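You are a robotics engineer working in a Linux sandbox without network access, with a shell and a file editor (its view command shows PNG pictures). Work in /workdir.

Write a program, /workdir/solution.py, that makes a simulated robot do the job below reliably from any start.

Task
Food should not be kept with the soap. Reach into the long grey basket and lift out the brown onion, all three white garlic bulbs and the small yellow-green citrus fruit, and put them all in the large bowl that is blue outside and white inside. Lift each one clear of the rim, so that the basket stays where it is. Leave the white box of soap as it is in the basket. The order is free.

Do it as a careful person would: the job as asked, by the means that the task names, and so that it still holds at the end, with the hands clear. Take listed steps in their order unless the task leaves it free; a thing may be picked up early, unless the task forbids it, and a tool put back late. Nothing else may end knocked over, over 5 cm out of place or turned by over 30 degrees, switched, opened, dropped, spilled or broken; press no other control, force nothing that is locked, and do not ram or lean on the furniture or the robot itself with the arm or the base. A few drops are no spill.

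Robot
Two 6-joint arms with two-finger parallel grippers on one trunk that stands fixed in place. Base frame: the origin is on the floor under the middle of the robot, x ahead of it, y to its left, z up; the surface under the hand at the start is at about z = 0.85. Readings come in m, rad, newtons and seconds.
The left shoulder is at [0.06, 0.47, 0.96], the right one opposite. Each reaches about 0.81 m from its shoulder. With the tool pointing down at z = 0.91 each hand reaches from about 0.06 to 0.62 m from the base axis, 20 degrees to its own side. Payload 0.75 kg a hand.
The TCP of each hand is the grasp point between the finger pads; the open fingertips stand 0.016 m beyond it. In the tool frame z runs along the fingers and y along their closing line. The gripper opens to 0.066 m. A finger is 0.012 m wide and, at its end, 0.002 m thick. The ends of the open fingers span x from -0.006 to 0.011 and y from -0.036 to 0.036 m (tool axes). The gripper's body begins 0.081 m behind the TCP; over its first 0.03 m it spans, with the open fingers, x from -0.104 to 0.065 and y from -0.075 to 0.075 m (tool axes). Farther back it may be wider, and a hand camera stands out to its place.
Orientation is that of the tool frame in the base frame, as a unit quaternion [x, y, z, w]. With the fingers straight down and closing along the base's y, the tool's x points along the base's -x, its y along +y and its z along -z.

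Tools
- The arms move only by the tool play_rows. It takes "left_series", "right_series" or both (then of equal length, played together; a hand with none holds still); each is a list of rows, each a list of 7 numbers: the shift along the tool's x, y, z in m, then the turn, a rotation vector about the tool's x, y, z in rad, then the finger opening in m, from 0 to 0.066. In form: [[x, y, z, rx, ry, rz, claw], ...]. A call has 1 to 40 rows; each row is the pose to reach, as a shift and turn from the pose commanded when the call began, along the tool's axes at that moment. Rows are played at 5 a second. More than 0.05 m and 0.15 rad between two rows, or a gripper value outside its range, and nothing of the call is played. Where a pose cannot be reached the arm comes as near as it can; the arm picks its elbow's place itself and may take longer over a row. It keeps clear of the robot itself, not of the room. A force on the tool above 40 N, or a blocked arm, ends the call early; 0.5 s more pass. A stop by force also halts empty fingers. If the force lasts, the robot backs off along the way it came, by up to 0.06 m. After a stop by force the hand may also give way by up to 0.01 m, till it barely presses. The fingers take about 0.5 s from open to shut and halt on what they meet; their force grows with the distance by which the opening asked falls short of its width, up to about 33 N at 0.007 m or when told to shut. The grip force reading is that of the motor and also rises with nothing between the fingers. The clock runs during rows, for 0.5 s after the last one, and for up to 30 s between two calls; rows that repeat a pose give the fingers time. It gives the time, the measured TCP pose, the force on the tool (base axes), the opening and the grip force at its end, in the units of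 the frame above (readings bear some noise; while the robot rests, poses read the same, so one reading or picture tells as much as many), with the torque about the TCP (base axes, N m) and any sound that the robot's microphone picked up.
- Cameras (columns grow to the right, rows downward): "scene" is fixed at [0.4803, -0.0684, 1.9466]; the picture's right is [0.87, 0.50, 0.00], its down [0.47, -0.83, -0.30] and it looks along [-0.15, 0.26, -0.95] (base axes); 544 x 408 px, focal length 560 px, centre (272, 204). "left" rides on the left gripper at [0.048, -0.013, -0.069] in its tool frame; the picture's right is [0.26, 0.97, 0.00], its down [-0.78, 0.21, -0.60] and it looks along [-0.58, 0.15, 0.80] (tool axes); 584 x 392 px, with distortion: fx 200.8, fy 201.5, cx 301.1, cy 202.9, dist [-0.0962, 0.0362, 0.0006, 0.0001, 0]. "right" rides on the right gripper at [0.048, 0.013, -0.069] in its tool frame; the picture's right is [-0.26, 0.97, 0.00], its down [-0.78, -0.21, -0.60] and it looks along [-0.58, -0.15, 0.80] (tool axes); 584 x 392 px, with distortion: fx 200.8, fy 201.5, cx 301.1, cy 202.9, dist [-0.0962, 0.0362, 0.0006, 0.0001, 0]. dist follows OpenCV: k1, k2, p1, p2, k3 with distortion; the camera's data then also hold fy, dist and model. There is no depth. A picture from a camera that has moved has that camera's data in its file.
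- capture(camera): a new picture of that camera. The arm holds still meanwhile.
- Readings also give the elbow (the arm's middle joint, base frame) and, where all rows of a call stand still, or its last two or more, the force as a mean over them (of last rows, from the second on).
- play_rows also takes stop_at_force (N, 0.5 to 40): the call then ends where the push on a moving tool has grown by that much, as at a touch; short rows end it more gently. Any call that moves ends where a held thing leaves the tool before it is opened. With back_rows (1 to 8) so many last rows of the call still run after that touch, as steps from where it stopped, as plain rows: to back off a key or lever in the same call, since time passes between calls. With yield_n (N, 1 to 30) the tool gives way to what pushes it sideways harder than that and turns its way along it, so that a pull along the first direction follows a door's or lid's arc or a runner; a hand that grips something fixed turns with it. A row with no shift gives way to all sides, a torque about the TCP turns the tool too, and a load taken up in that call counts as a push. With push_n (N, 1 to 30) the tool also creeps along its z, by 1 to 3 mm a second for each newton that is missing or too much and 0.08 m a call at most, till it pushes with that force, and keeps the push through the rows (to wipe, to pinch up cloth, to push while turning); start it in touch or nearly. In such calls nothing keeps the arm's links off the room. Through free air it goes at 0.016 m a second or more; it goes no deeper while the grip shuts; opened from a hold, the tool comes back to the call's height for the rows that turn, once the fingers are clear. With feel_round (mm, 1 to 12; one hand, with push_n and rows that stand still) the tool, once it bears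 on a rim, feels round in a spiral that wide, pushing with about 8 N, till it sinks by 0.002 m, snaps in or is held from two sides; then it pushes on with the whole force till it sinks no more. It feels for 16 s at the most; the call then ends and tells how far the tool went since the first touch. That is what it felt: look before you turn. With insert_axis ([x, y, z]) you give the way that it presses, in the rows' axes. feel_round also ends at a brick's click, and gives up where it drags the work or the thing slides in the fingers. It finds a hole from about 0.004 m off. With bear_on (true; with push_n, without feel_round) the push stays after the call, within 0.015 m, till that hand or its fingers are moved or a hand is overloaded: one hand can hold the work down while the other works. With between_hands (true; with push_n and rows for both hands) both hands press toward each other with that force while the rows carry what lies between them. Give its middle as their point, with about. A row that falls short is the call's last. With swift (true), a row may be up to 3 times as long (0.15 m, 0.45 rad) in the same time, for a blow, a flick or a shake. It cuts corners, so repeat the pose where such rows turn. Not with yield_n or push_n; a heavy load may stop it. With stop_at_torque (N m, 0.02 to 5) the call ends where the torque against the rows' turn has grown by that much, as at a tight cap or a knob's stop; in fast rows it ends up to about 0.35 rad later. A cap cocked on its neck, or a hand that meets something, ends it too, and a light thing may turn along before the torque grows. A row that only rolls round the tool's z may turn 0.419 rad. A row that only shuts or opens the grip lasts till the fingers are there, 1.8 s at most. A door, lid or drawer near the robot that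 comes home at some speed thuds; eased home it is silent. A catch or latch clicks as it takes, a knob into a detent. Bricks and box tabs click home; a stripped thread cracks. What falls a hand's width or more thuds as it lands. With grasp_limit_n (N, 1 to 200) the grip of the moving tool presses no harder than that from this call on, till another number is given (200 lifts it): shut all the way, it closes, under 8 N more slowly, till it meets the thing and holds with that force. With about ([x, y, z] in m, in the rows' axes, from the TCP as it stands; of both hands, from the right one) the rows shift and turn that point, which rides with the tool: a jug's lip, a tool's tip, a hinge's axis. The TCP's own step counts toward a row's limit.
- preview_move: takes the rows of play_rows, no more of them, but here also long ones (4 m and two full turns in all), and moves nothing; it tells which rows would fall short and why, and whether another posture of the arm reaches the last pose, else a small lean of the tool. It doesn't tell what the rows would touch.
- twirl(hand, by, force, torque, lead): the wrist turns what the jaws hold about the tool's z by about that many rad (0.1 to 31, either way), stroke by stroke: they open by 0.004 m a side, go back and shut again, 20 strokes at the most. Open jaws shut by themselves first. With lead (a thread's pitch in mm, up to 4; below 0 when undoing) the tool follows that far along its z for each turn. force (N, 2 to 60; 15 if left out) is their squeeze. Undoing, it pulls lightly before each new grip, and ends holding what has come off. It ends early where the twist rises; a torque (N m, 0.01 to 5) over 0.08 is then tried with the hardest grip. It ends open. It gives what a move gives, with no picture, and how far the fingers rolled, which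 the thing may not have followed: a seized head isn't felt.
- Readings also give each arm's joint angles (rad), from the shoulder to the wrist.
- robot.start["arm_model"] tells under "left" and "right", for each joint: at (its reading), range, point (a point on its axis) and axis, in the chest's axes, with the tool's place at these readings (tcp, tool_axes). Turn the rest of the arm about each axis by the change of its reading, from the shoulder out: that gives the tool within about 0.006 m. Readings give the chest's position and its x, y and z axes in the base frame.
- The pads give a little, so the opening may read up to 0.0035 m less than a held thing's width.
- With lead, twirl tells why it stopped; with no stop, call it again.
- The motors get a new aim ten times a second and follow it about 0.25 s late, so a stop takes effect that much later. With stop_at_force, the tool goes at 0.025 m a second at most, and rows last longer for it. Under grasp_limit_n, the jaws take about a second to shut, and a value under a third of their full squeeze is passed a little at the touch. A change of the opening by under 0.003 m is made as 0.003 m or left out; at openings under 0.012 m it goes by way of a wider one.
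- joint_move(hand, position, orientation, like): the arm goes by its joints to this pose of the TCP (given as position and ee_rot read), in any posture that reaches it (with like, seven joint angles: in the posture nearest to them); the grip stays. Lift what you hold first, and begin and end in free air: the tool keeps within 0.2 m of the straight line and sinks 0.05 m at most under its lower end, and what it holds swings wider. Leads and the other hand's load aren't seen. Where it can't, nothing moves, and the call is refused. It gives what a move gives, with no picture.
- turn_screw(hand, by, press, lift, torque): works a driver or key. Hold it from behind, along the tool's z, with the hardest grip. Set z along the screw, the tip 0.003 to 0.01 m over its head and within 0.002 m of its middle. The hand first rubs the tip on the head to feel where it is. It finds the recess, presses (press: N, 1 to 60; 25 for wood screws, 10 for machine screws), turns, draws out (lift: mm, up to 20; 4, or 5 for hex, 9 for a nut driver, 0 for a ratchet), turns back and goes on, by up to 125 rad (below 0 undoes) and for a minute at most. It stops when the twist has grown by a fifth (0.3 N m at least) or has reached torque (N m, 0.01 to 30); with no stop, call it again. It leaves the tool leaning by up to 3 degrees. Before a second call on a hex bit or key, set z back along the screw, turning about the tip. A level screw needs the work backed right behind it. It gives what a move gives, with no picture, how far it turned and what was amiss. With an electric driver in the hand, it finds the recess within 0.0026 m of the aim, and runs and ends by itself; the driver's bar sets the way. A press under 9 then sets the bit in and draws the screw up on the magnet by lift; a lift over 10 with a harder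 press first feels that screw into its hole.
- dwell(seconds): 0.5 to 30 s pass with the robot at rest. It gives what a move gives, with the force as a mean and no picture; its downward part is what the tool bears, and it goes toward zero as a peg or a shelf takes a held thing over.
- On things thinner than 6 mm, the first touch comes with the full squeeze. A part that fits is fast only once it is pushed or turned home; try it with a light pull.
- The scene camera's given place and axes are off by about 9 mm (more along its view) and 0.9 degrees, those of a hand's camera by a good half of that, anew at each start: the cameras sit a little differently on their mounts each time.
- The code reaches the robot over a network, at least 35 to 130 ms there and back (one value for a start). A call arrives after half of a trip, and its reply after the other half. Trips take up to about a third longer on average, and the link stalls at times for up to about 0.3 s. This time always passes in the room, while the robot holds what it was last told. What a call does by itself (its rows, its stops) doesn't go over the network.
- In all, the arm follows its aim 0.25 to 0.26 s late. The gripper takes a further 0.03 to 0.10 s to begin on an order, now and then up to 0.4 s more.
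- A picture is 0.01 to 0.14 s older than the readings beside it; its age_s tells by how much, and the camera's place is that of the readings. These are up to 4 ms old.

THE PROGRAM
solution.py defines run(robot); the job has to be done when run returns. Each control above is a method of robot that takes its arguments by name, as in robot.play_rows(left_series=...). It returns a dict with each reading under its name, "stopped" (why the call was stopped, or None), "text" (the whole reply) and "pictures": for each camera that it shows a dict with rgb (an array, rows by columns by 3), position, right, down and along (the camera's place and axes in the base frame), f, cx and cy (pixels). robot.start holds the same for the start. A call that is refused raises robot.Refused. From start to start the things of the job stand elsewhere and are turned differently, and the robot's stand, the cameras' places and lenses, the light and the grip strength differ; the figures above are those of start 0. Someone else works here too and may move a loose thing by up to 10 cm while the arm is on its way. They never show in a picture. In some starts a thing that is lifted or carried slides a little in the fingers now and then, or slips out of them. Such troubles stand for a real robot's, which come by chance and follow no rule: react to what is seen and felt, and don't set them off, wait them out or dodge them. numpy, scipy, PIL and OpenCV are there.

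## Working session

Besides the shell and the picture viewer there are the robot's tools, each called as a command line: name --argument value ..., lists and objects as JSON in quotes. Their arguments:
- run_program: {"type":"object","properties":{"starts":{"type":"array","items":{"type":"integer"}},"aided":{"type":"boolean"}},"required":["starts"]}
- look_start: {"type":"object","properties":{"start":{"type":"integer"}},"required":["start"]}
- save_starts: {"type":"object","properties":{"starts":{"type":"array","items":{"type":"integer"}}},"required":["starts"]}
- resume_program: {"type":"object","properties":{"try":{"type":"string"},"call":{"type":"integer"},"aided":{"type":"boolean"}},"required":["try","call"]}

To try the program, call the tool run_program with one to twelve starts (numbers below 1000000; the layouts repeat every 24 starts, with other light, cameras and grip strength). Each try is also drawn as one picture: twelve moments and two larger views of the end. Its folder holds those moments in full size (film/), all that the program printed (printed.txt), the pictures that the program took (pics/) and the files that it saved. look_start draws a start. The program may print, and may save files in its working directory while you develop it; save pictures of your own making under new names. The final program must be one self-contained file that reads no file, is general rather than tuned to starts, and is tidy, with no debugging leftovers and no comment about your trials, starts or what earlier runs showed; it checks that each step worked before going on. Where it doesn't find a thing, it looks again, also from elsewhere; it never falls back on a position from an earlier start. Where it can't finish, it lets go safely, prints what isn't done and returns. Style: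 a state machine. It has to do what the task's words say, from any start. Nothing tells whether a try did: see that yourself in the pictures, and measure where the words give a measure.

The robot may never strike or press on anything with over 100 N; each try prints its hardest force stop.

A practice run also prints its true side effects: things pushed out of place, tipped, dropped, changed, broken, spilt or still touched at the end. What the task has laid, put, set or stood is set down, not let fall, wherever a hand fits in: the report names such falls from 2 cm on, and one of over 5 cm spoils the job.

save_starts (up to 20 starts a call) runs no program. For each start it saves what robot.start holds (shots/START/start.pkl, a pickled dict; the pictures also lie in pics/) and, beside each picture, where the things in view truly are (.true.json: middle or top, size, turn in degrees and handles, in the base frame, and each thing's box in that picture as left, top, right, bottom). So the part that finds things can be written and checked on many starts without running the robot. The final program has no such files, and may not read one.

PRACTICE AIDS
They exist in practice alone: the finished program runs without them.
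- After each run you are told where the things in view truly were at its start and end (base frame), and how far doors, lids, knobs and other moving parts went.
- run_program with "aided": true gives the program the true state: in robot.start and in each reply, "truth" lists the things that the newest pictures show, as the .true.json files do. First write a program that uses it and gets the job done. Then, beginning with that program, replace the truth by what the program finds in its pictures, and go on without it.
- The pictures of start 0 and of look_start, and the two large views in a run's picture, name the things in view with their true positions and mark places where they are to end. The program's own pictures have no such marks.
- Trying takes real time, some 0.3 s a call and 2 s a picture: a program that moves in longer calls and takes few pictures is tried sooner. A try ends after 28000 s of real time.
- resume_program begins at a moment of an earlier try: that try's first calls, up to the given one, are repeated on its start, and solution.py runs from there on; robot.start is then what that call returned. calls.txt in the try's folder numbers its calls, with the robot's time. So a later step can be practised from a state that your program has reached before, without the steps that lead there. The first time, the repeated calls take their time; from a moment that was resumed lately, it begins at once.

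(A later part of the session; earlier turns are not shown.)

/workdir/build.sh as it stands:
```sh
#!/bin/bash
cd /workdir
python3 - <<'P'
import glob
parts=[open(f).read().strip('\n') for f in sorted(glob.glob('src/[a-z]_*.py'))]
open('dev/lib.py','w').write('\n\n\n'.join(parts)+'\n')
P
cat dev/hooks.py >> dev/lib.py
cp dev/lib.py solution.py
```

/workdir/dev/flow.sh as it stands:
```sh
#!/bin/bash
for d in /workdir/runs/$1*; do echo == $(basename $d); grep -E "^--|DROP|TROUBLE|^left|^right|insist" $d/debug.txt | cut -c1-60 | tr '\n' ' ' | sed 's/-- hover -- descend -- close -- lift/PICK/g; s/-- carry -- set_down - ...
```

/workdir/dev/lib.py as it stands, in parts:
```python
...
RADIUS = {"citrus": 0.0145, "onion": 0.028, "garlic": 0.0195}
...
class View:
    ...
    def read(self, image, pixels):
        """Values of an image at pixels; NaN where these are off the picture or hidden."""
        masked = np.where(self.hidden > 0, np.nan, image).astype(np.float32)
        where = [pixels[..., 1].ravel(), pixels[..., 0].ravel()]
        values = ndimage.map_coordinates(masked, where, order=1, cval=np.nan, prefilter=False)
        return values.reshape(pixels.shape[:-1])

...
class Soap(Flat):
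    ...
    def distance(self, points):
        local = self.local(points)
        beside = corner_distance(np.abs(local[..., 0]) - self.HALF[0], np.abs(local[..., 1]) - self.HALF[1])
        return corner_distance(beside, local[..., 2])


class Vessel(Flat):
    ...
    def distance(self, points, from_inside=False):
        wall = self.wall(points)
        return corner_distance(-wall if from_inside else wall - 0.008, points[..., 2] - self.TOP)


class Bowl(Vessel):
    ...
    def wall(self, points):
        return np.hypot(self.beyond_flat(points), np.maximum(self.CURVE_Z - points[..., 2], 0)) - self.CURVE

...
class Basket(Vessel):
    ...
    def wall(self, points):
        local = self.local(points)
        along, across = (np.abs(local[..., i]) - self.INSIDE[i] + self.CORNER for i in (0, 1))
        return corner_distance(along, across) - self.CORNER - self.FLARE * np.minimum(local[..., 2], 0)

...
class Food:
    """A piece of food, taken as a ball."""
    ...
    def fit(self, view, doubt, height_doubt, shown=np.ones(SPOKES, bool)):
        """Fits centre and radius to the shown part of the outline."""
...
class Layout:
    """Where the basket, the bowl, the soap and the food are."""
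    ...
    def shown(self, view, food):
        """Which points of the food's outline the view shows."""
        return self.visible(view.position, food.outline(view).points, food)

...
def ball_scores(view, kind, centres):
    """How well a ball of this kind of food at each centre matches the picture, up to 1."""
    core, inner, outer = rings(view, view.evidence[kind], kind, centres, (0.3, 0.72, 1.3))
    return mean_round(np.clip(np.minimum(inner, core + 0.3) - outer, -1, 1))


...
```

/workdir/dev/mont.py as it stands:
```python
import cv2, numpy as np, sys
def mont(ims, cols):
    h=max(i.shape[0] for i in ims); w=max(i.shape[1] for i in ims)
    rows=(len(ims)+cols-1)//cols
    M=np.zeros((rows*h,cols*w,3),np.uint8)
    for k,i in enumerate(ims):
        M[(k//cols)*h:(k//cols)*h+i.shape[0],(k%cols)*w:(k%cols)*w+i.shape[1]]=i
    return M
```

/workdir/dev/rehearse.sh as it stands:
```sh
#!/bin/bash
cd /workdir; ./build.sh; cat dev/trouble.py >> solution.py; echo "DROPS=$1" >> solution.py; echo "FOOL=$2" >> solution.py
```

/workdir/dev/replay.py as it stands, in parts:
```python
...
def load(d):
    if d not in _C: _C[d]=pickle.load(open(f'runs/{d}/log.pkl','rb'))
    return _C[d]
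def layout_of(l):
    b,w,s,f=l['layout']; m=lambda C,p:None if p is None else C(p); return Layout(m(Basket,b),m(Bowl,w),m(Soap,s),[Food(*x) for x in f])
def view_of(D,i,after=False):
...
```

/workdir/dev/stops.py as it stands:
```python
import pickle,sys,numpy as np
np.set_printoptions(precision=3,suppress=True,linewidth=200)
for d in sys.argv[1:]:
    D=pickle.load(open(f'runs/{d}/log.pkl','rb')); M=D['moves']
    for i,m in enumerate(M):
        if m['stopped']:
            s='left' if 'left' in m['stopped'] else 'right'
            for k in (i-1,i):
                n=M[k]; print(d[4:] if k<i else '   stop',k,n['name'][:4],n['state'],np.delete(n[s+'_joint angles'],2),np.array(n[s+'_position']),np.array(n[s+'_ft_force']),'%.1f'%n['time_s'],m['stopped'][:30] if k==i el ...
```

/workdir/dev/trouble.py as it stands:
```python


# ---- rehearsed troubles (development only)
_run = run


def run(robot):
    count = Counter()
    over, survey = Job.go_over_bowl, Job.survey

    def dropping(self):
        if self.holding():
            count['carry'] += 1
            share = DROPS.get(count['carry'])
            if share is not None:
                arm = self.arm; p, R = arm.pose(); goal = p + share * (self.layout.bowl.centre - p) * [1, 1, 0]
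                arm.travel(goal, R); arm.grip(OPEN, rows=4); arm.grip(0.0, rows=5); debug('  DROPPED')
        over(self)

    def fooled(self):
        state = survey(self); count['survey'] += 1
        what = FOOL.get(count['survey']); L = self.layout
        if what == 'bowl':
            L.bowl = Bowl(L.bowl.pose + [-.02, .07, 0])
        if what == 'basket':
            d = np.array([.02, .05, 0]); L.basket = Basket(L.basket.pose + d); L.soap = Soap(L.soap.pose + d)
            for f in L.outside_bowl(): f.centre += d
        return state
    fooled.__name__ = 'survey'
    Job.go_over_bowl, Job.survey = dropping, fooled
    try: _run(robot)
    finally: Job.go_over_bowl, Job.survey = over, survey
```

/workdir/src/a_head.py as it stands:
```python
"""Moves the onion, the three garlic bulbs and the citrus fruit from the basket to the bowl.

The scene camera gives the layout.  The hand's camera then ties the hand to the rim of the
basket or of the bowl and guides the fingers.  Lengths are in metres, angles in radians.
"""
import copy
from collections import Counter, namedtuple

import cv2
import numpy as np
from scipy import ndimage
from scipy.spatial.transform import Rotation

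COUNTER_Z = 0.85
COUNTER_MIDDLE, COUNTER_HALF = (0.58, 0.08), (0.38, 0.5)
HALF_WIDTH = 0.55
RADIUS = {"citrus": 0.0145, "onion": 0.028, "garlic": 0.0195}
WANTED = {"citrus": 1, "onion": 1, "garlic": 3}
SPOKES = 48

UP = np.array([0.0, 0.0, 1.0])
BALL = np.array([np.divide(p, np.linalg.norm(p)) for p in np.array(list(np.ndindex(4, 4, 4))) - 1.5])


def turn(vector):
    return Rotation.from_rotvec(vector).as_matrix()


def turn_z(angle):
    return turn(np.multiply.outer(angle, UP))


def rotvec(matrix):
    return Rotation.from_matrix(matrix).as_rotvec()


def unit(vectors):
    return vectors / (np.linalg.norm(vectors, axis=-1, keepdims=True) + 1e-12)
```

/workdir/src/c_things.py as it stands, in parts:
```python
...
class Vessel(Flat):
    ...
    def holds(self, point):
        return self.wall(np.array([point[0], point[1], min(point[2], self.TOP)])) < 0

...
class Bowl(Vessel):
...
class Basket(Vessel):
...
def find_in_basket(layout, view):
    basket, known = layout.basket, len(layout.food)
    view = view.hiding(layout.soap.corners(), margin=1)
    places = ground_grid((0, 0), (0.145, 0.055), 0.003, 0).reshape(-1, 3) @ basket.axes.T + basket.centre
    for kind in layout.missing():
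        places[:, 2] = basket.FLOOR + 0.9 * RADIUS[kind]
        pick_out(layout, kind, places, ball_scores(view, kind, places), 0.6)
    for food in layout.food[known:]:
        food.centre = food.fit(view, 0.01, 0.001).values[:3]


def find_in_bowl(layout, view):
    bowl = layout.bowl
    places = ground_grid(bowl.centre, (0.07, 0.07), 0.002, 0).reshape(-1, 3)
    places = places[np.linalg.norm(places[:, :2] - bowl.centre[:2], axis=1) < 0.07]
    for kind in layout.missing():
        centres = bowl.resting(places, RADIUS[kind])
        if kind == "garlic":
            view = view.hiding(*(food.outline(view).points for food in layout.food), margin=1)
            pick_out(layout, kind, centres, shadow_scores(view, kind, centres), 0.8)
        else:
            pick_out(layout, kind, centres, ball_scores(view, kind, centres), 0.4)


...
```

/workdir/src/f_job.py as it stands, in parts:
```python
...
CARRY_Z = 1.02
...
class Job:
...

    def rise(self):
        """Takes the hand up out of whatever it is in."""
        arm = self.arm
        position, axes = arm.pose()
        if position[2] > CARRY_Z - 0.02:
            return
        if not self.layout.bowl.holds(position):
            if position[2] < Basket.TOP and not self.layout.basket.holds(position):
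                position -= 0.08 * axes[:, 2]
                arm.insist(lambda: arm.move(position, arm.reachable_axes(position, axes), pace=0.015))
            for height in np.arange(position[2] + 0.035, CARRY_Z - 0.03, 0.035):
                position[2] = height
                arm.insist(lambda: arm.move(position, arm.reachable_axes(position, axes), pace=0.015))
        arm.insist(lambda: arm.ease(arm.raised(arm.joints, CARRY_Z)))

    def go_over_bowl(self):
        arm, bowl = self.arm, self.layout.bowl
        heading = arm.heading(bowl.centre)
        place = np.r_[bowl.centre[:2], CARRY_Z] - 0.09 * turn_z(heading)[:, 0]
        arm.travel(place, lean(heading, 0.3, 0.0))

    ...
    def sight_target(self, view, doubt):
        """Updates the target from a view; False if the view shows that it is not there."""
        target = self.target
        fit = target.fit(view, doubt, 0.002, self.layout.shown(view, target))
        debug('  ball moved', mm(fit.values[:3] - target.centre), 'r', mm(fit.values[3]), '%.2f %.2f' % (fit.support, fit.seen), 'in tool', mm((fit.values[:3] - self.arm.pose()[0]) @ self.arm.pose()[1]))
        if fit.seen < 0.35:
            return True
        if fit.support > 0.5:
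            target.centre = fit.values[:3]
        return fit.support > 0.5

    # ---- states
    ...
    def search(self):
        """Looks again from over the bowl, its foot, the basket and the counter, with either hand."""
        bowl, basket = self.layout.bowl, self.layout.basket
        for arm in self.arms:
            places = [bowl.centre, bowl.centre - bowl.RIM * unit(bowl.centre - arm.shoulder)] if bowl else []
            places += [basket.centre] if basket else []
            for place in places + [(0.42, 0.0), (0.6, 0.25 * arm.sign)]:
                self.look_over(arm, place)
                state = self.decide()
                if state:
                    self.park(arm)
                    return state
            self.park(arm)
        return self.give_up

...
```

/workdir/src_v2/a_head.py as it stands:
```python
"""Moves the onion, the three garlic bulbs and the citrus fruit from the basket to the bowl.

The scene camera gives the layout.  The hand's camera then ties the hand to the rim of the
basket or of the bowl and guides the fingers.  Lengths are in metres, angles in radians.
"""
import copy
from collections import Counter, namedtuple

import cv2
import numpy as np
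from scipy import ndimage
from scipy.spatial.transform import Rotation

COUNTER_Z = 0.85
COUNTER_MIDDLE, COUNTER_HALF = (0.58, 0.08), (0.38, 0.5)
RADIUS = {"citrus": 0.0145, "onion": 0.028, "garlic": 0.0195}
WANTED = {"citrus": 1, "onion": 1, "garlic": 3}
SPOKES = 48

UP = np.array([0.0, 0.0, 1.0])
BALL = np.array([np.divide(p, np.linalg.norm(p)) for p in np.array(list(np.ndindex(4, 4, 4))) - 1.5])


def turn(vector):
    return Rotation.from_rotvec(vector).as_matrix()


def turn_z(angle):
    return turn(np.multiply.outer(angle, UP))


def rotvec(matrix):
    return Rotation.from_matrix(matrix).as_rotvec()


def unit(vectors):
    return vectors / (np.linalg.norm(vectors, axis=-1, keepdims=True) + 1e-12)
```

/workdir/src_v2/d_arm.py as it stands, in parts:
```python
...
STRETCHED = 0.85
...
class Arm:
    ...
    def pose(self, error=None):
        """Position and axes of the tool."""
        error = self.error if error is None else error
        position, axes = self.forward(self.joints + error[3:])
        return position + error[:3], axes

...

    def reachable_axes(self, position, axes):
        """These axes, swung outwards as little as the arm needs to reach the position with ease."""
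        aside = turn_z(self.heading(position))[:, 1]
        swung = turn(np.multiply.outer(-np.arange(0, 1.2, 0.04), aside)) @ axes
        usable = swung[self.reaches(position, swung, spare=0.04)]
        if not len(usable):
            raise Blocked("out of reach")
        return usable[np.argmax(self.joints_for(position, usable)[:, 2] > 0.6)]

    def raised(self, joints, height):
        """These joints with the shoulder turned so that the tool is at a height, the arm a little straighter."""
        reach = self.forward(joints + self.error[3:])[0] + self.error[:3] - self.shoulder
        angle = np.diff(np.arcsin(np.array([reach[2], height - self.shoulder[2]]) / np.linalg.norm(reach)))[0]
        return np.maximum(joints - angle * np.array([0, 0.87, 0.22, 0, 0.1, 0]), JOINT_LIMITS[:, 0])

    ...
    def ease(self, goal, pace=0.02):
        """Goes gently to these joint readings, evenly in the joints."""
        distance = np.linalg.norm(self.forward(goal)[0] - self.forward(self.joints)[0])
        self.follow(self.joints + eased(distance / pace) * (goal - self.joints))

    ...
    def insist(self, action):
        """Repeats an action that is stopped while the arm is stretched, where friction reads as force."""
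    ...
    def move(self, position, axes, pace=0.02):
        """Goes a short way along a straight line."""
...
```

run_program --starts '[3,8,5]' --aided true

```text
start 3: the program ran to its end; ended at 233 s after 187 calls; force stops 0; side effects: garlic was dropped, not set down; garlic bulb was let fall 15 cm into its place; picture: runs/018_start3/film.png
truly, at the start (base frame, m): onion middle [0.356, 0.003, 0.88], turned -93.0 degrees; serving bowl top [0.589, 0.067, 0.858], turned 97.0 degrees; garlic bulb middle [0.329, 0.23, 0.869], turned 1.0 degrees; garlic bulb middle [0.321, 0.159, 0.87], turned -92.0 degrees; garlic bulb middle [0.38, 0.188, 0.871], turned -40.0 degrees; calamansi middle [0.372, 0.07, 0.867], turned -90.0 degrees; grey basket middle [0.35, 0.1, 0.885], turned -90.0 degrees; laundry soap box middle [0.315, 0.06, 0.884], turned -90.0 degrees; serving bowl middle [0.589, 0.067, 0.9], turned 97.0 degrees
truly, at the end (base frame, m): onion middle [0.593, 0.104, 0.884], turned 64.0 degrees; serving bowl top [0.589, 0.067, 0.858], turned 97.0 degrees; garlic bulb middle [0.581, 0.046, 0.873], turned 149.0 degrees; garlic bulb middle [0.505, 0.131, 0.866], turned -82.0 degrees; garlic bulb middle [0.621, 0.065, 0.875], turned -62.0 degrees; calamansi middle [0.621, 0.036, 0.871], turned -139.0 degrees; grey basket middle [0.35, 0.101, 0.885], turned -90.0 degrees; laundry soap box middle [0.314, 0.062, 0.884], turned -92.0 degrees
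truly, parts that move: right pan cupboard door turns from 0 (shut) to 90 (open) degrees: 0 at the start, 0 to 0 on the way, 0 at the end; left pan cupboard door turns from 0 (shut) to 90 (open) degrees: 0 at the start, 0 to 0 on the way, 0 at the end
Not done; not seen in the bowl: garlic

start 8: the program ran to its end; ended at 216 s after 172 calls; force stops 1, the hardest at 40 N; side effects: garlic was dropped, not set down; garlic was dropped, not set down; garlic bulb was let fall 14 cm into its place; garlic bulb was let fall 14 cm into its place; picture: runs/018_start8/film.png
truly, at the start (base frame, m): onion middle [0.336, -0.046, 0.88], turned -93.0 degrees; serving bowl top [0.611, 0.15, 0.858], turned 28.0 degrees; garlic bulb middle [0.309, 0.181, 0.869], turned 1.0 degrees; garlic bulb middle [0.301, 0.11, 0.87], turned -92.0 degrees; garlic bulb middle [0.36, 0.139, 0.871], turned -40.0 degrees; calamansi middle [0.352, 0.021, 0.867], turned -90.0 degrees; grey basket middle [0.33, 0.051, 0.885], turned -90.0 degrees; laundry soap box middle [0.295, 0.011, 0.884], turned -90.0 degrees; serving bowl middle [0.611, 0.15, 0.9], turned 28.0 degrees
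truly, at the end (base frame, m): onion middle [0.576, 0.164, 0.885], turned -102.0 degrees; serving bowl top [0.611, 0.15, 0.858], turned 28.0 degrees; garlic bulb middle [0.503, 0.092, 0.865], turned 161.0 degrees; garlic bulb middle [0.449, -0.098, 0.866], turned -16.0 degrees; garlic bulb middle [0.622, 0.151, 0.877], turned -61.0 degrees; calamansi middle [0.653, 0.134, 0.871], turned -122.0 degrees; grey basket middle [0.33, 0.051, 0.885], turned -90.0 degrees
truly, parts that move: food waste caddy lid turns from 0 (shut) to 108 (open) degrees: -0 at the start, -0 to -0 on the way, -0 at the end; right pan cupboard door turns from 0 (shut) to 90 (open) degrees: 0 at the start, 0 to 0 on the way, 0 at the end; left pan cupboard door turns from 0 (shut) to 90 (open) degrees: 0 at the start, 0 to 0 on the way, 0 at the end; food waste caddy handle turns from -94 (shut) to 94 (open) degrees: -94 at the start, -94 to -94 on the way, -94 at the end
carry: stopped (left hand): the force on the tool passed its limit at 40 N (the readings are from after the stop); the commanded pose is now the measured one
Not done; not seen in the bowl: garlic

start 5: the program ran to its end; ended at 479 s after 392 calls; force stops 0; side effects: garlic was dropped, not set down; garlic bulb was let fall 14 cm into its place; picture: runs/018_start5/film.png
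truly, at the start (base frame, m): onion middle [0.336, 0.046, 0.88], turned -93.0 degrees; serving bowl top [0.683, 0.121, 0.858], turned -87.0 degrees; garlic bulb middle [0.309, 0.273, 0.869], turned 1.0 degrees; garlic bulb middle [0.301, 0.202, 0.87], turned -92.0 degrees; garlic bulb middle [0.36, 0.231, 0.871], turned -40.0 degrees; calamansi middle [0.352, 0.113, 0.867], turned -90.0 degrees; grey basket middle [0.33, 0.143, 0.885], turned -90.0 degrees; laundry soap box middle [0.295, 0.103, 0.884], turned -90.0 degrees
truly, at the end (base frame, m): onion middle [0.711, 0.128, 0.881], turned -92.0 degrees; serving bowl top [0.683, 0.121, 0.858], turned -87.0 degrees; garlic bulb middle [0.593, 0.075, 0.866], turned 30.0 degrees; garlic bulb middle [0.573, 0.147, 0.866], turned 28.0 degrees; garlic bulb middle [0.692, 0.158, 0.875], turned -75.0 degrees; calamansi middle [0.704, 0.092, 0.871], turned -82.0 degrees; grey basket middle [0.33, 0.143, 0.885], turned -90.0 degrees; laundry soap box middle [0.295, 0.103, 0.884], turned -90.0 degrees
truly, parts that move: food waste caddy lid turns from 0 (shut) to 108 (open) degrees: -0 at the start, -0 to -0 on the way, -0 at the end; food waste caddy handle turns from -94 (shut) to 94 (open) degrees: -94 at the start, -94 to -94 on the way, -94 at the end
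Not done; not seen in the bowl: garlic, garlic
```

```bash
cd /workdir && dev/flow.sh 018
```

```text
== 018_start3
begin | left citrus 7.1 calibrate PICK PUT | left garlic 9.0 PICK carry   DROPPED withdraw | left garlic 14.0 PICK PUT | left garlic 6.3 PICK carry   DROPPED withdraw | left garlic 7.7 PICK PUT | left onion 7.9 PICK PUT | search give_up 
== 018_start5
begin | left citrus 8.0 calibrate PICK PUT | left garlic 7.5 PICK carry   DROPPED withdraw | left garlic 10.5 hover descend withdraw | left garlic 9.0 PICK PUT | left garlic 7.1 PICK carry   DROPPED withdraw | left onion 6.9 PICK PUT | left garlic 10.5 hover descend withdraw | left garlic 10.5 hover descend withdraw | left garlic 10.5 hover descend withdraw | left garlic 10.5 hover descend withdraw | left garlic 10.5 hover descend withdraw | left garlic 10.4 hover descend withdraw | left garlic 10.4 hover descend withdraw | left garlic 10.5 hover descend withdraw | left garlic 10.0 hover descend withdraw | left garlic 10.4 hover descend withdraw | left garlic 10.5 hover descend withdraw | left garlic 10.4 hover descend withdraw | left garlic 10.5 hover descend withdraw | left garlic 10.5 hover descend withdraw | give_up 
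== 018_start8
begin | left citrus 8.7 calibrate PICK PUT | left garlic 8.4 PICK carry   DROPPED withdraw | left garlic 10.1 PICK PUT | left garlic 7.7 PICK carry   DROPPED withdraw | left onion 8.9 PICK carry   TROUBLE stopped (left hand): the force on the tool passed  withdraw | PUT | left garlic -2.9 hover withdraw | search give_up 
```

```bash
cd /workdir && tail -32 runs/018_start3/debug.txt | cut -c1-110; echo; grep -n -A22 "left garlic clear 10.5" runs/018_start5/debug.txt | head -32 | cut -c1-130; echo; grep -n -B3 -A45 "TROUBLE" runs/018_start8/debug.txt | cut -c1-130; python3 dev/stops.py 018_start8
```

```text
  ball moved [1.1, -0.7, -0.8] r 27.0 0.98 1.00 in tool [0.9, 0.3, 51.1]
  miss [1.0, 0.6, 1.1]
  [look 41]
  ball moved [0.6, -0.9, -2.5] r 25.9 0.95 0.92 in tool [1.5, 0.1, 3.1]
  miss [1.5, 0.1, 2.7]
-- close
  width 55.9
-- lift
  width 55.9
-- carry
  [look 42]
  anchor 0.81 0.38 [-4.7, 2.1, 0.5] [ 0.2  0.2 -0.1]
-- set_down
  release [0.0, 42.0, -58.6] clear 8.7 fall 4.4 tilt 22
  [look 43]
  moved? [-0.0, 0.0, 0.0] 1.00 1.00
  [look 44]
  at [-1.5, 1.1, -3.6] 54.0 
-- withdraw
-- survey
  [look 45]
   citrus [602.5, 23.4, 874.6] 1.00
   onion [575.0, 89.9, 886.3] 0.98
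   garlic [565.9, 34.4, 877.5] 1.00
   garlic [606.9, 56.4, 877.5] 1.00
-- search
  [look 46]
  [look 47]
  anchor 0.94 0.32 [-0.1, -0.8, -1.9] [0.1 0.1 0. ]
   garlic [861.3, -94.7, 867.6] 0.75
-- choose
-- give_up

85:left garlic clear 10.5
86--- hover
87-  [look 17]
88-  anchor 0.94 0.54 [-1.3, 1.4, -2.2] [0.2 0.9 0.4]
89-  ball moved [0.4, -0.1, -0.2] r 19.2 0.88 1.00 in tool [-3.4, -0.3, 105.2]
90-  clear (10.2, 'short', 3.3, 'turn', array([-0., -1., -0.]))
91--- descend
92-  [look 18]
93-  ball moved [0.6, 0.6, -0.6] r 18.9 0.75 1.00 in tool [-2.6, -0.5, 58.1]
94-  miss [-2.5, -0.4, -0.2]
95-  [look 19]
96-  ball moved [1.0, -0.2, -0.7] r 18.8 0.69 1.00 in tool [-0.3, 0.5, 39.6]
97-  miss [-0.3, 0.6, 1.1]
98-  [look 20]
99-  ball moved [2.4, 0.0, -0.8] r 18.5 0.40 0.92 in tool [-0.7, 0.9, 3.4]
100--- withdraw
101--- survey
102-  [look 21]
103-   onion [344.8, 48.7, 879.2] 0.92
104-   garlic [316.0, 274.2, 871.6] 0.97
105-   garlic [367.4, 236.2, 871.6] 0.86
106-   citrus [721.1, 107.4, 872.5] 0.67
107-   garlic [572.0, 152.0, 867.6] 1.00
--
211:left garlic clear 10.5
212--- hover
213-  [look 43]
214-  anchor 0.97 0.54 [-1.3, -1.2, 1.2] [-0.1  0.5  0.2]
215-  ball moved [0.3, 0.0, -0.3] r 19.2 0.92 1.00 in tool [-0.6, 3.0, 104.3]
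216-  clear (10.4, 'short', 3.4, 'turn', array([ 0., -1., -0.]))
217--- descend
218-  [look 44]

166--- lift
167-  width 56.2
168--- carry
169:  TROUBLE stopped (left hand): the force on the tool passed its limit at 40 N (the readings are from after the stop); the comm
170--- withdraw
171--- survey
172-  [look 34]
173-   citrus [654.7, 124.1, 875.0] 0.99
174-   garlic [621.9, 132.5, 877.5] 0.94
175--- carry
176-  [look 35]
177-  anchor 0.92 0.42 [-2.5, 3.1, 3.2] [-0.  -0.1  0.1]
178--- set_down
179-  release [-35.0, 14.0, -60.2] clear 12.3 fall 2.8 tilt 9
180-  [look 36]
181-  moved? [-0.0, -0.0, 0.0] 0.97 0.97
182-  [look 37]
183-  at [1.2, 0.5, -0.6] 56.2 
184--- withdraw
185--- survey
186-  [look 38]
187-   citrus [654.7, 124.1, 875.0] 0.99
188-   onion [583.5, 153.5, 886.0] 0.91
189-   garlic [622.7, 134.1, 877.5] 1.00
190-   garlic [452.0, -108.0, 867.6] 0.80
191--- choose
192-left garlic clear -2.9
193--- hover
194-  [look 39]
195-  anchor 0.66 0.39 [-0.7, -3.0, -11.4] [ 0.6  0.4 -0.3]
196-  ball moved [0.8, 0.4, -0.2] r 19.5 0.38 1.00 in tool [-3.3, -0.4, 98.6]
197--- withdraw
198--- survey
199-  [look 40]
200-   citrus [654.7, 124.1, 875.0] 0.99
201-   onion [583.5, 153.5, 886.0] 0.91
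202-   garlic [622.7, 134.1, 877.5] 1.00
203--- search
204-  [look 41]
205-  [look 42]
206-  anchor 0.97 0.28 [-1.5, 4.0, 8.0] [-0.3 -0.7  0.1]
207-   garlic [588.5, 107.9, 878.8] 0.83
208-   garlic [460.0, -104.0, 867.6] 0.96
209--- choose
210--- give_up
start8 80 play lift [1.059 0.761 0.606 0.079 1.534 0.63 ] [ 0.335 -0.053  1.004] [ 11.8 -20.6   2.2] 169.3 
   stop 81 join carry [1.045 0.733 0.63  0.077 1.525 0.599] [ 0.342 -0.047  1.012] [-17.8  27.2 -11. ] 170.2 stopped (left hand): the force
```

```bash
cd /workdir && python3 dev/replay.py 3 018_start3:45,47 018_start5:17,19,20 018_start8:38,39,41,42
```

```text
(no output)
```

View /workdir/view/a.png

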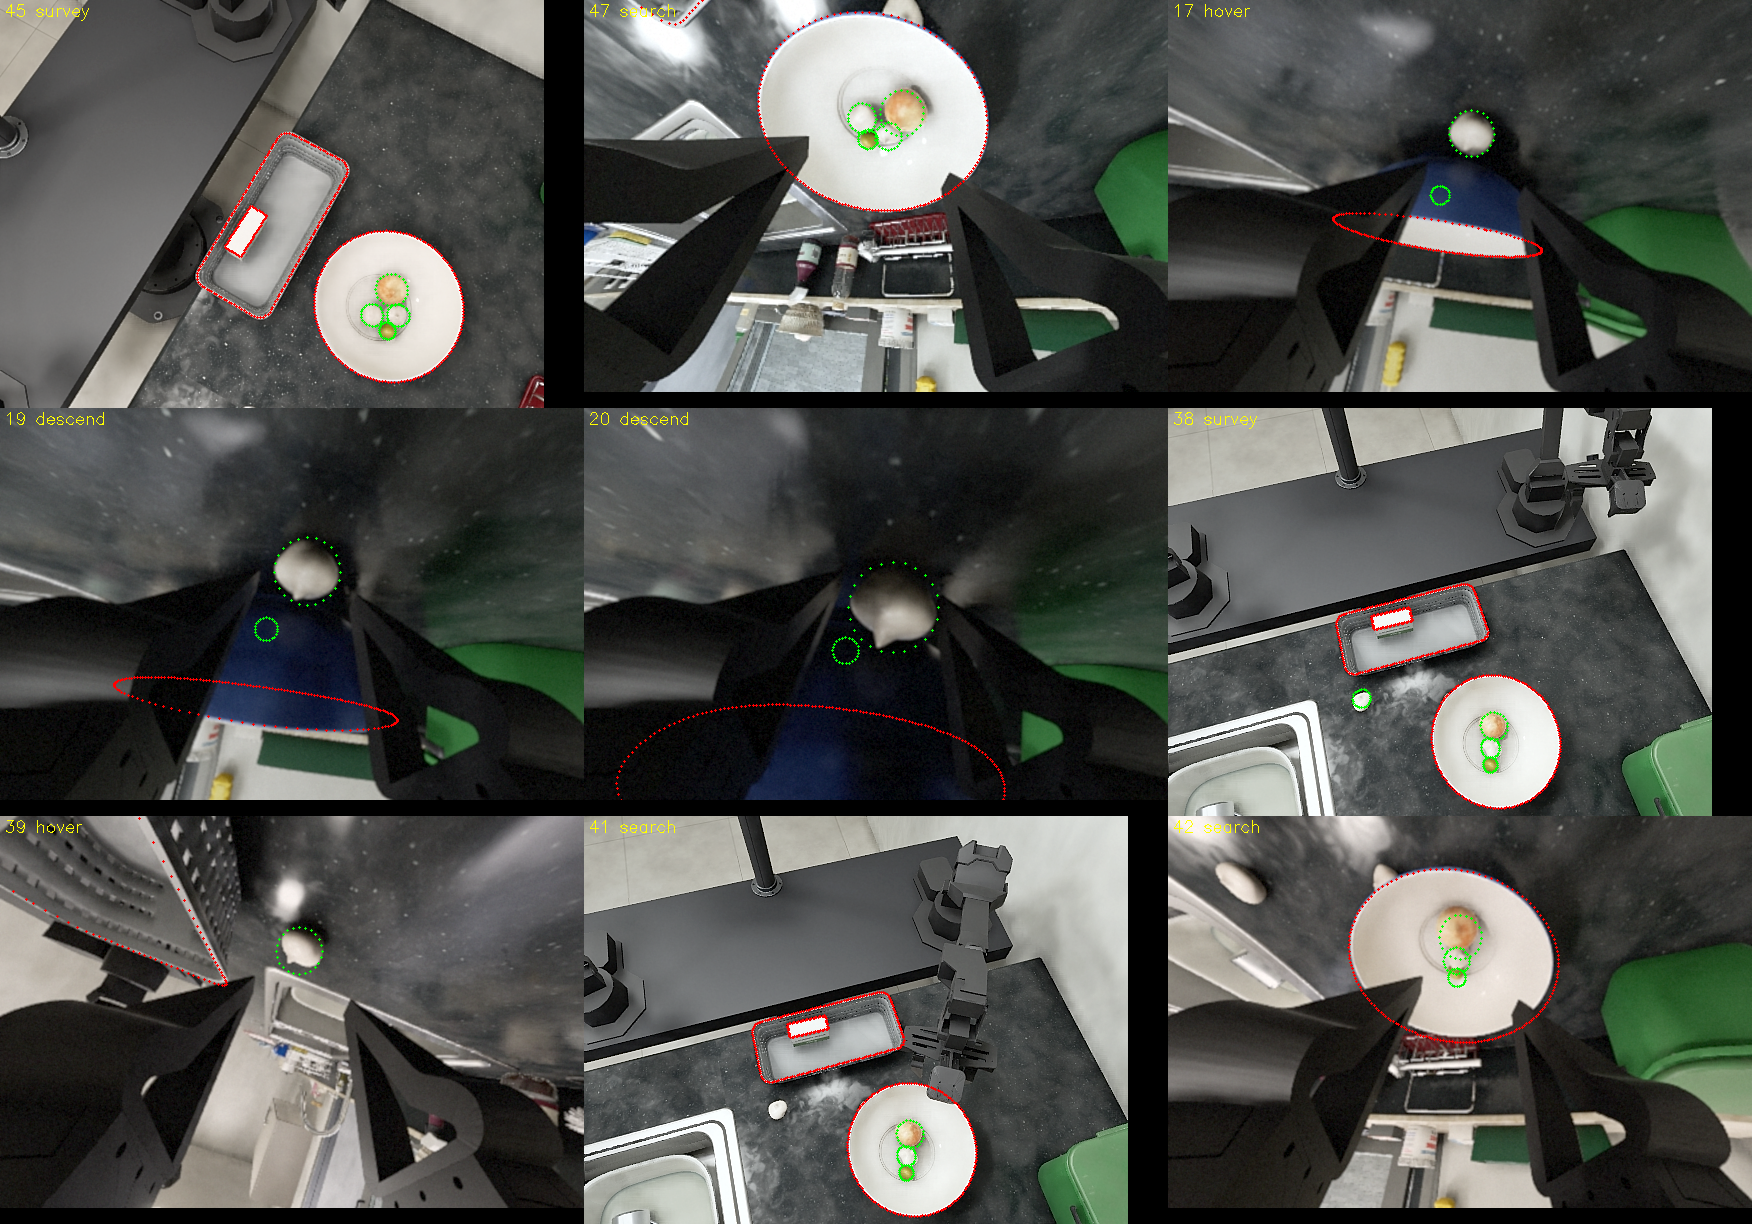

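```bash
cd /workdir && cat > dev/t_present.py <<'E'
import sys,glob,os; sys.path.insert(0,'dev')
from replay import *
from multiprocessing import Pool
def one(d):
    D=load(d); out=[]
    for i,l in enumerate(D['looks']):
        if l['state'] not in('hover','descend') : continue
        a,v=view_of(D,i,True); L=layout_of(l); k,c=l['target']
        f=min(L.food,key=lambda f:np.linalg.norm(f.centre-c)); fit=f.fit(v,.004,.002,L.shown(v,f))
        s=float(ball_scores(v,k,fit.values[None,:3])[0])
        fake=[]
        for ang in np.arange(0,6.2,1.05):
          for dist in (1.5,2.5):
            g=Food(k,c+dist*RADIUS[k]*np.array([np.cos(ang),np.sin(ang),0]))
            if L.basket.wall(g.centre)>-.8*g.radius or min(o.distance(g.centre) for o in [L.soap]+[o for o in L.food if o is not f])<g.radius: continue
            L2=Layout(L.basket,L.bowl,L.soap,[o for o in L.food if o is not f]+[g]); ft=g.fit(v,.004,.002,L2.shown(v,g))
            if ft.seen>.35 and np.linalg.norm(ft.values[:3]-fit.values[:3])>.008: fake.append((ft.support,float(ball_scores(v,k,ft.values[None,:3])[0]),dist))
        out.append((d,i,k,fit.support,fit.seen,s,fake))
    return out
if __name__=='__main__':
    ds=[os.path.basename(d) for p in sys.argv[1:] for d in sorted(glob.glob('runs/'+p+'*'))]
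    with Pool(4) as p: R=[x for o in p.map(one,ds) for x in o]
    pickle.dump(R,open('/tmp/present.pkl','wb'))
    for k in RADIUS:
        T=np.array([r[3:6] for r in R if r[2]==k and r[4]>.35]); F=np.array([f for r in R if r[2]==k for f in r[6]])
        print(k,len(T),'true support',np.percentile(T[:,0],[0,2,10,50]).round(2),'score',np.percentile(T[:,2],[0,2,10,50]).round(2),'sum',np.percentile(T[:,0]+T[:,2],[0,2,10,50]).round(2))
        print('   false',len(F),np.percentile(F[:,0],[50,90,99,100]).round(2),np.percentile(F[:,1],[50,90,99,100]).round(2),np.percentile(F[:,0]+F[:,1],[50,90,99,100]).round(2))
    for r in R:
        if r[3]<.55 and r[4]>.35: print(r[:3],np.round(r[3:6],2))
E
python3 dev/t_present.py 016 017 018 | head -40
```

```text
citrus 60 true support [0.85 0.87 0.91 0.98] score [0.81 0.85 0.87 0.92] sum [1.66 1.74 1.78 1.9 ]
   false 433 [0.   0.11 0.19 0.24] [-0.14  0.    0.15  0.21] [-0.07  0.    0.28  0.33]
onion 36 true support [0.91 0.92 0.94 1.  ] score [0.73 0.73 0.83 0.93] sum [1.73 1.73 1.83 1.9 ]
   false 32 [0.   0.03 0.06 0.06] [-0.19 -0.01  0.    0.  ] [-0.17 -0.01  0.04  0.05]
garlic 221 true support [0.29 0.4  0.64 0.83] score [0.09 0.26 0.6  0.98] sum [0.8  0.86 1.24 1.77]
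   false 563 [0.04 0.2  0.36 0.45] [-0.16  0.09  0.25  0.35] [-0.09  0.18  0.56  0.78]
('018_start5', 20, 'garlic') [0.4  0.9  0.84]
('018_start5', 46, 'garlic') [0.43 0.88 0.37]
('018_start5', 51, 'garlic') [0.4  0.83 0.45]
('018_start5', 61, 'garlic') [0.47 0.9  0.6 ]
('018_start5', 66, 'garlic') [0.33 0.94 0.51]
('018_start5', 71, 'garlic') [0.4  0.85 0.66]
('018_start5', 76, 'garlic') [0.41 0.81 0.48]
('018_start5', 81, 'garlic') [0.44 0.85 0.39]
('018_start5', 86, 'garlic') [0.46 0.85 0.39]
('018_start5', 91, 'garlic') [0.4  0.85 0.47]
('018_start5', 96, 'garlic') [0.48 0.94 0.74]
('018_start5', 101, 'garlic') [0.29 0.9  0.83]
('018_start5', 106, 'garlic') [0.39 0.85 0.47]
('018_start5', 111, 'garlic') [0.41 0.9  0.74]
('018_start8', 39, 'garlic') [0.38 1.   0.57]
```

```bash
cd /workdir && cat > dev/sub.py <<'E'
def sub(f,a,b):
    f='/workdir/src/'+f; s=open(f).read(); assert s.count(a)==1,(f,a,s.count(a)); open(f,'w').write(s.replace(a,b))
E
python3 - <<'E'
import sys; sys.path.insert(0,'dev')
from sub import sub
sub('f_job.py','''        if fit.support > 0.5:
            target.centre = fit.values[:3]
        return fit.support > 0.5
''','''        there = fit.support + max(ball_scores(view, target.kind, fit.values[:3]), 0.0) > 0.7
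        if there:
            target.centre = fit.values[:3]
        return there
''')
sub('f_job.py','[bowl.centre, bowl.centre - bowl.RIM * unit(bowl.centre - arm.shoulder)]','[bowl.centre - bowl.RIM * unit(bowl.centre - arm.shoulder), bowl.centre]')
sub('f_job.py',"over the bowl, its foot, the basket","over the bowl's foot, the bowl, the basket")
sub('c_things.py','''.reshape(-1, 3)
    view, first_view =''','''.reshape(-1, 3)
    places = places[places[:, 0] < FARTHEST]
    view, first_view =''')
sub('a_head.py','HALF_WIDTH = 0.55','HALF_WIDTH, FARTHEST = 0.55, 0.72')
sub('c_things.py','centres), 0.8)','centres), 0.85)')
sub('d_arm.py','''    def reachable_axes(self, position, axes):
        """These axes, swung outwards as little as the arm needs to reach the position with ease."""''','''    def reachable_axes(self, position, axes, elbow=0.6):
        """These axes, swung outwards as little as the arm needs to reach the position with a bent elbow."""''')
sub('d_arm.py','[:, 2] > 0.6)]','[:, 2] > elbow)]')
s=open('src/f_job.py').read()
a=s.index('    def rise(self):'); b=s.index('    def go_over_bowl(self):')
s=s[:a]+'''    def rise(self):
        """Takes the hand up: out of the bowl by the shoulder, from the counter backwards first."""
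        arm, layout = self.arm, self.layout
        position, axes = arm.pose()
        if position[2] > CARRY_Z - 0.02:
            return
        if layout.bowl.holds(position):
            arm.insist(lambda: arm.ease(arm.raised(arm.joints, CARRY_Z)))
            return
        if position[2] < Basket.TOP and not layout.basket.holds(position):
            position -= 0.08 * axes[:, 2]
            arm.insist(lambda: arm.move(position, arm.reachable_axes(position, axes), pace=0.015))
        for height in [*np.arange(position[2] + 0.035, Bowl.TOP + 0.02, 0.035), CARRY_Z]:
            position[2], elbow = height, STRETCHED if height == CARRY_Z else 0.6
            arm.insist(lambda: arm.move(position, arm.reachable_axes(position, axes, elbow), pace=0.015))

'''+s[b:]
open('src/f_job.py','w').write(s)
E
dev/rehearse.sh "{2:0.5, 4:0.35}" "{}"
```

```text
(no output)
```

run_program --starts '[3,5,10]' --aided true

```text
start 3: the program ran to its end; ended at 238 s after 200 calls; force stops 0; side effects: none; picture: runs/019_start3/film.png
truly, at the start (base frame, m): onion middle [0.356, 0.003, 0.88], turned -93.0 degrees; serving bowl top [0.589, 0.067, 0.858], turned 97.0 degrees; garlic bulb middle [0.329, 0.23, 0.869], turned 1.0 degrees; garlic bulb middle [0.321, 0.159, 0.87], turned -92.0 degrees; garlic bulb middle [0.38, 0.188, 0.871], turned -40.0 degrees; calamansi middle [0.372, 0.07, 0.867], turned -90.0 degrees; grey basket middle [0.35, 0.1, 0.885], turned -90.0 degrees; laundry soap box middle [0.315, 0.06, 0.884], turned -90.0 degrees; serving bowl middle [0.589, 0.067, 0.9], turned 97.0 degrees
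truly, at the end (base frame, m): onion middle [0.604, 0.108, 0.885], turned 29.0 degrees; serving bowl top [0.589, 0.067, 0.858], turned 97.0 degrees; garlic bulb middle [0.59, 0.022, 0.88], turned 6.0 degrees; garlic bulb middle [0.63, 0.069, 0.871], turned -46.0 degrees; garlic bulb middle [0.577, 0.061, 0.872], turned 139.0 degrees; calamansi middle [0.617, 0.041, 0.871], turned -137.0 degrees; grey basket middle [0.349, 0.101, 0.885], turned -90.0 degrees
truly, parts that move: right pan cupboard door turns from 0 (shut) to 90 (open) degrees: 0 at the start, 0 to 0 on the way, 0 at the end; left pan cupboard door turns from 0 (shut) to 90 (open) degrees: 0 at the start, 0 to 0 on the way, 0 at the end
Done: the onion, the three garlic bulbs and the citrus fruit are in the bowl.

start 5: the program ran to its end; ended at 241 s after 201 calls; force stops 0; side effects: onion was let fall 3 cm into its place; picture: runs/019_start5/film.png
truly, at the start (base frame, m): onion middle [0.336, 0.046, 0.88], turned -93.0 degrees; serving bowl top [0.683, 0.121, 0.858], turned -87.0 degrees; garlic bulb middle [0.309, 0.273, 0.869], turned 1.0 degrees; garlic bulb middle [0.301, 0.202, 0.87], turned -92.0 degrees; garlic bulb middle [0.36, 0.231, 0.871], turned -40.0 degrees; calamansi middle [0.352, 0.113, 0.867], turned -90.0 degrees; grey basket middle [0.33, 0.143, 0.885], turned -90.0 degrees; laundry soap box middle [0.295, 0.103, 0.884], turned -90.0 degrees
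truly, at the end (base frame, m): onion middle [0.703, 0.082, 0.888], turned -157.0 degrees; serving bowl top [0.683, 0.121, 0.858], turned -87.0 degrees; garlic bulb middle [0.665, 0.099, 0.874], turned 43.0 degrees; garlic bulb middle [0.695, 0.151, 0.873], turned 107.0 degrees; garlic bulb middle [0.722, 0.127, 0.872], turned 166.0 degrees; calamansi middle [0.694, 0.115, 0.871], turned -113.0 degrees; grey basket middle [0.33, 0.143, 0.885], turned -90.0 degrees; laundry soap box middle [0.294, 0.104, 0.884], turned -91.0 degrees
truly, parts that move: food waste caddy lid turns from 0 (shut) to 108 (open) degrees: -0 at the start, -0 to -0 on the way, -0 at the end; food waste caddy handle turns from -94 (shut) to 94 (open) degrees: -94 at the start, -94 to -94 on the way, -94 at the end
Done: the onion, the three garlic bulbs and the citrus fruit are in the bowl.

start 10: the program ran to its end; ended at 242 s after 203 calls; force stops 0; side effects: onion was let fall 2 cm into its place; picture: runs/019_start10/film.png
truly, at the start (base frame, m): onion middle [0.386, -0.031, 0.88], turned -93.0 degrees; serving bowl top [0.708, 0.15, 0.858], turned 168.0 degrees; garlic bulb middle [0.359, 0.196, 0.869], turned 1.0 degrees; garlic bulb middle [0.351, 0.125, 0.87], turned -92.0 degrees; garlic bulb middle [0.41, 0.154, 0.871], turned -40.0 degrees; calamansi middle [0.402, 0.036, 0.867], turned -90.0 degrees; grey basket middle [0.38, 0.066, 0.885], turned -90.0 degrees; laundry soap box middle [0.345, 0.026, 0.884], turned -90.0 degrees
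truly, at the end (base frame, m): onion middle [0.698, 0.151, 0.887], turned -89.0 degrees; serving bowl top [0.708, 0.15, 0.858], turned 168.0 degrees; garlic bulb middle [0.746, 0.151, 0.874], turned 64.0 degrees; garlic bulb middle [0.732, 0.186, 0.874], turned -48.0 degrees; garlic bulb middle [0.711, 0.104, 0.872], turned -47.0 degrees; calamansi middle [0.738, 0.116, 0.871], turned -70.0 degrees; grey basket middle [0.369, 0.068, 0.885], turned -88.0 degrees
truly, parts that move: food waste caddy lid turns from 0 (shut) to 108 (open) degrees: -0 at the start, -0 to -0 on the way, -0 at the end; food waste caddy handle turns from -94 (shut) to 94 (open) degrees: -94 at the start, -94 to -94 on the way, -94 at the end; right pan cupboard door turns from 0 (shut) to 90 (open) degrees: 0 at the start, 0 to 0 on the way, 0 at the end; left pan cupboard door turns from 0 (shut) to 90 (open) degrees: 0 at the start, 0 to 0 on the way, 0 at the end
Done: the onion, the three garlic bulbs and the citrus fruit are in the bowl.
```

```bash
cd /workdir && dev/flow.sh 019
```

```text
== 019_start10
begin | left citrus 6.8 calibrate PICK PUT | left garlic 9.9 PICK carry   DROPPED withdraw | left garlic -4.2 PICK PUT | left garlic 13.9 PICK carry   DROPPED withdraw | left garlic 20.1 PICK PUT | left garlic 6.5 PICK PUT | left onion 7.3 PICK PUT | finish 
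== 019_start3
begin | left citrus 7.1 calibrate PICK PUT | left garlic 8.9 PICK carry   DROPPED withdraw | left garlic 0.1 PICK PUT | left garlic 14.1 PICK carry   DROPPED withdraw | left garlic 7.4 PICK PUT | left garlic 6.2 PICK PUT | left onion 8.0 PICK PUT | finish 
== 019_start5
begin | left citrus 8.1 calibrate PICK PUT | left garlic 7.7 PICK carry   DROPPED withdraw | left garlic 14.7 PICK PUT | left garlic 8.9 PICK carry   DROPPED withdraw | left garlic 18.5 PICK PUT | left garlic 6.9 PICK PUT | left onion 7.9 PICK PUT | finish 
```

```bash
cd /workdir && dev/rehearse.sh "{}" "{1:'bowl', 3:'basket', 5:'bowl', 8:'basket'}"
```

```text
(no output)
```

run_program --starts '[13,16]' --aided true

```text
start 13: the program ran to its end; ended at 251 s after 204 calls; force stops 0; side effects: none; picture: runs/020_start13/film.png
truly, at the start (base frame, m): onion middle [0.336, -0.033, 0.88], turned -93.0 degrees; serving bowl top [0.632, 0.094, 0.858], turned 139.0 degrees; garlic bulb middle [0.309, 0.194, 0.869], turned 1.0 degrees; garlic bulb middle [0.301, 0.123, 0.87], turned -92.0 degrees; garlic bulb middle [0.36, 0.152, 0.871], turned -40.0 degrees; calamansi middle [0.352, 0.034, 0.867], turned -90.0 degrees; grey basket middle [0.33, 0.064, 0.885], turned -90.0 degrees; laundry soap box middle [0.295, 0.024, 0.884], turned -90.0 degrees; serving bowl middle [0.632, 0.094, 0.9], turned 139.0 degrees
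truly, at the end (base frame, m): onion middle [0.668, 0.114, 0.885], turned -133.0 degrees; serving bowl top [0.632, 0.094, 0.858], turned 139.0 degrees; garlic bulb middle [0.633, 0.06, 0.873], turned 85.0 degrees; garlic bulb middle [0.595, 0.074, 0.875], turned -97.0 degrees; garlic bulb middle [0.672, 0.073, 0.877], turned -59.0 degrees; calamansi middle [0.627, 0.103, 0.871], turned -118.0 degrees; grey basket middle [0.33, 0.064, 0.885], turned -90.0 degrees
truly, parts that move: food waste caddy lid turns from 0 (shut) to 108 (open) degrees: -0 at the start, -0 to -0 on the way, -0 at the end; right pan cupboard door turns from 0 (shut) to 90 (open) degrees: 0 at the start, 0 to 0 on the way, 0 at the end
Done: the onion, the three garlic bulbs and the citrus fruit are in the bowl.

start 16: the program ran to its end; ended at 238 s after 201 calls; force stops 0; side effects: none; picture: runs/020_start16/film.png
truly, at the start (base frame, m): onion middle [0.336, 0.102, 0.88], turned -93.0 degrees; serving bowl top [0.601, 0.127, 0.858], turned 164.0 degrees; garlic bulb middle [0.309, 0.329, 0.869], turned 1.0 degrees; garlic bulb middle [0.301, 0.258, 0.87], turned -92.0 degrees; garlic bulb middle [0.36, 0.287, 0.871], turned -40.0 degrees; calamansi middle [0.352, 0.169, 0.867], turned -90.0 degrees; grey basket middle [0.33, 0.199, 0.885], turned -90.0 degrees; laundry soap box middle [0.295, 0.159, 0.884], turned -90.0 degrees
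truly, at the end (base frame, m): onion middle [0.588, 0.092, 0.885], turned -83.0 degrees; serving bowl top [0.601, 0.127, 0.858], turned 164.0 degrees; garlic bulb middle [0.635, 0.146, 0.873], turned -141.0 degrees; garlic bulb middle [0.665, 0.112, 0.89], turned -115.0 degrees; garlic bulb middle [0.635, 0.105, 0.876], turned -64.0 degrees; calamansi middle [0.586, 0.159, 0.871], turned -141.0 degrees; grey basket middle [0.33, 0.199, 0.885], turned -90.0 degrees; laundry soap box middle [0.295, 0.159, 0.884], turned -91.0 degrees
truly, parts that move: food waste caddy lid turns from 0 (shut) to 108 (open) degrees: -0 at the start, -0 to -0 on the way, -0 at the end; food waste caddy handle turns from -94 (shut) to 94 (open) degrees: -94 at the start, -94 to -94 on the way, -94 at the end
Done: the onion, the three garlic bulbs and the citrus fruit are in the bowl.
```

```bash
cd /workdir && dev/flow.sh 020; python3 dev/brief.py 020
```

```text
== 020_start13
begin | left citrus 8.1 calibrate withdraw | left garlic 7.9 calibrate withdraw | left citrus 8.0 calibrate hover withdraw | left garlic 10.2 calibrate PICK PUT | left garlic 6.2 PICK carry withdraw | PUT | left onion 9.3 PICK PUT | left garlic 7.9 hover withdraw | left citrus 11.7 calibrate PICK PUT | left garlic 8.2 PICK PUT | finish 
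== 020_start16
begin | left citrus 8.5 calibrate withdraw | left garlic 9.2 calibrate withdraw | left citrus 9.1 calibrate hover withdraw | left garlic 11.8 calibrate PICK PUT | left garlic 5.8 PICK carry withdraw | PUT | left onion 9.6 PICK PUT | left garlic 9.6 hover withdraw | left citrus 12.4 calibrate PICK PUT | left garlic 9.0 PICK PUT | finish 
020_start13 
  Lc cal.29 a.76/62 <CALIBRATE> 
  Lg cal.93 a.24/10 <CALIBRATE> 
  Lc a.00/61 a.22/17 <HOVER> 
  Lg a.99/2 a.81/4 m1,0,3 m1,-0,-0 m-1,-0,2 w40 a.99/6 c11 f2 t47 at0,0,-3,40 
  Lg a.84/6 m0,-1,-8 m0,0,-4 m-2,0,3 w41 a.17/4 <CARRY> a.97/6 c10 f2 t37 at1,1,1,41 
  Lo a.85/4 m1,-5,-10 m-0,-3,-10 m1,0,4 w56 a.00/4 c9 f2 t35 at-0,1,-2,56 
  Lg a.25/20 <HOVER> 
  Lc a.00/1 a.91/4 m-2,1,1 m0,0,5 m1,0,-2 w27 a.00/4 c5 f6 t27 at-2,-1,-6,27 
  Lg a.94/3 m2,1,-0 m-0,-0,0 m2,1,-0 w40 a.96/3 c5 f13 t27 at-2,2,-4,40 FINISH
020_start16 
  Lc cal.50 a.00/73 <CALIBRATE> 
  Lg cal.90 a.30/4 <CALIBRATE> 
  Lc a.00/67 a.20/15 <HOVER> 
  Lg a.96/2 a.86/2 m1,1,0 m0,0,1 m-0,-0,1 w40 a.97/3 c10 f2 t30 at-1,0,-0,40 
  Lg a.75/4 m-0,-1,0 m-0,-1,2 m-0,0,1 w40 a.25/7 <CARRY> a.98/3 c10 f2 t32 at1,-1,2,40 
  Lo a.96/4 m0,-1,-1 m-0,-1,2 w56 a.97/4 c10 f2 t32 at1,2,-1,56 
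  Lg a.24/13 <HOVER> 
  Lc a.97/1 a.94/2 m-1,-0,2 m-1,1,-0 m-1,0,1 w27 a.98/2 c7 f2 t10 at-0,0,3,27 
  Lg a.97/1 m0,-1,-0 m1,-0,-1 m-0,-0,-0 w38 a.99/2 c9 f16 t34 at-1,-0,-1,38 FINISH
```

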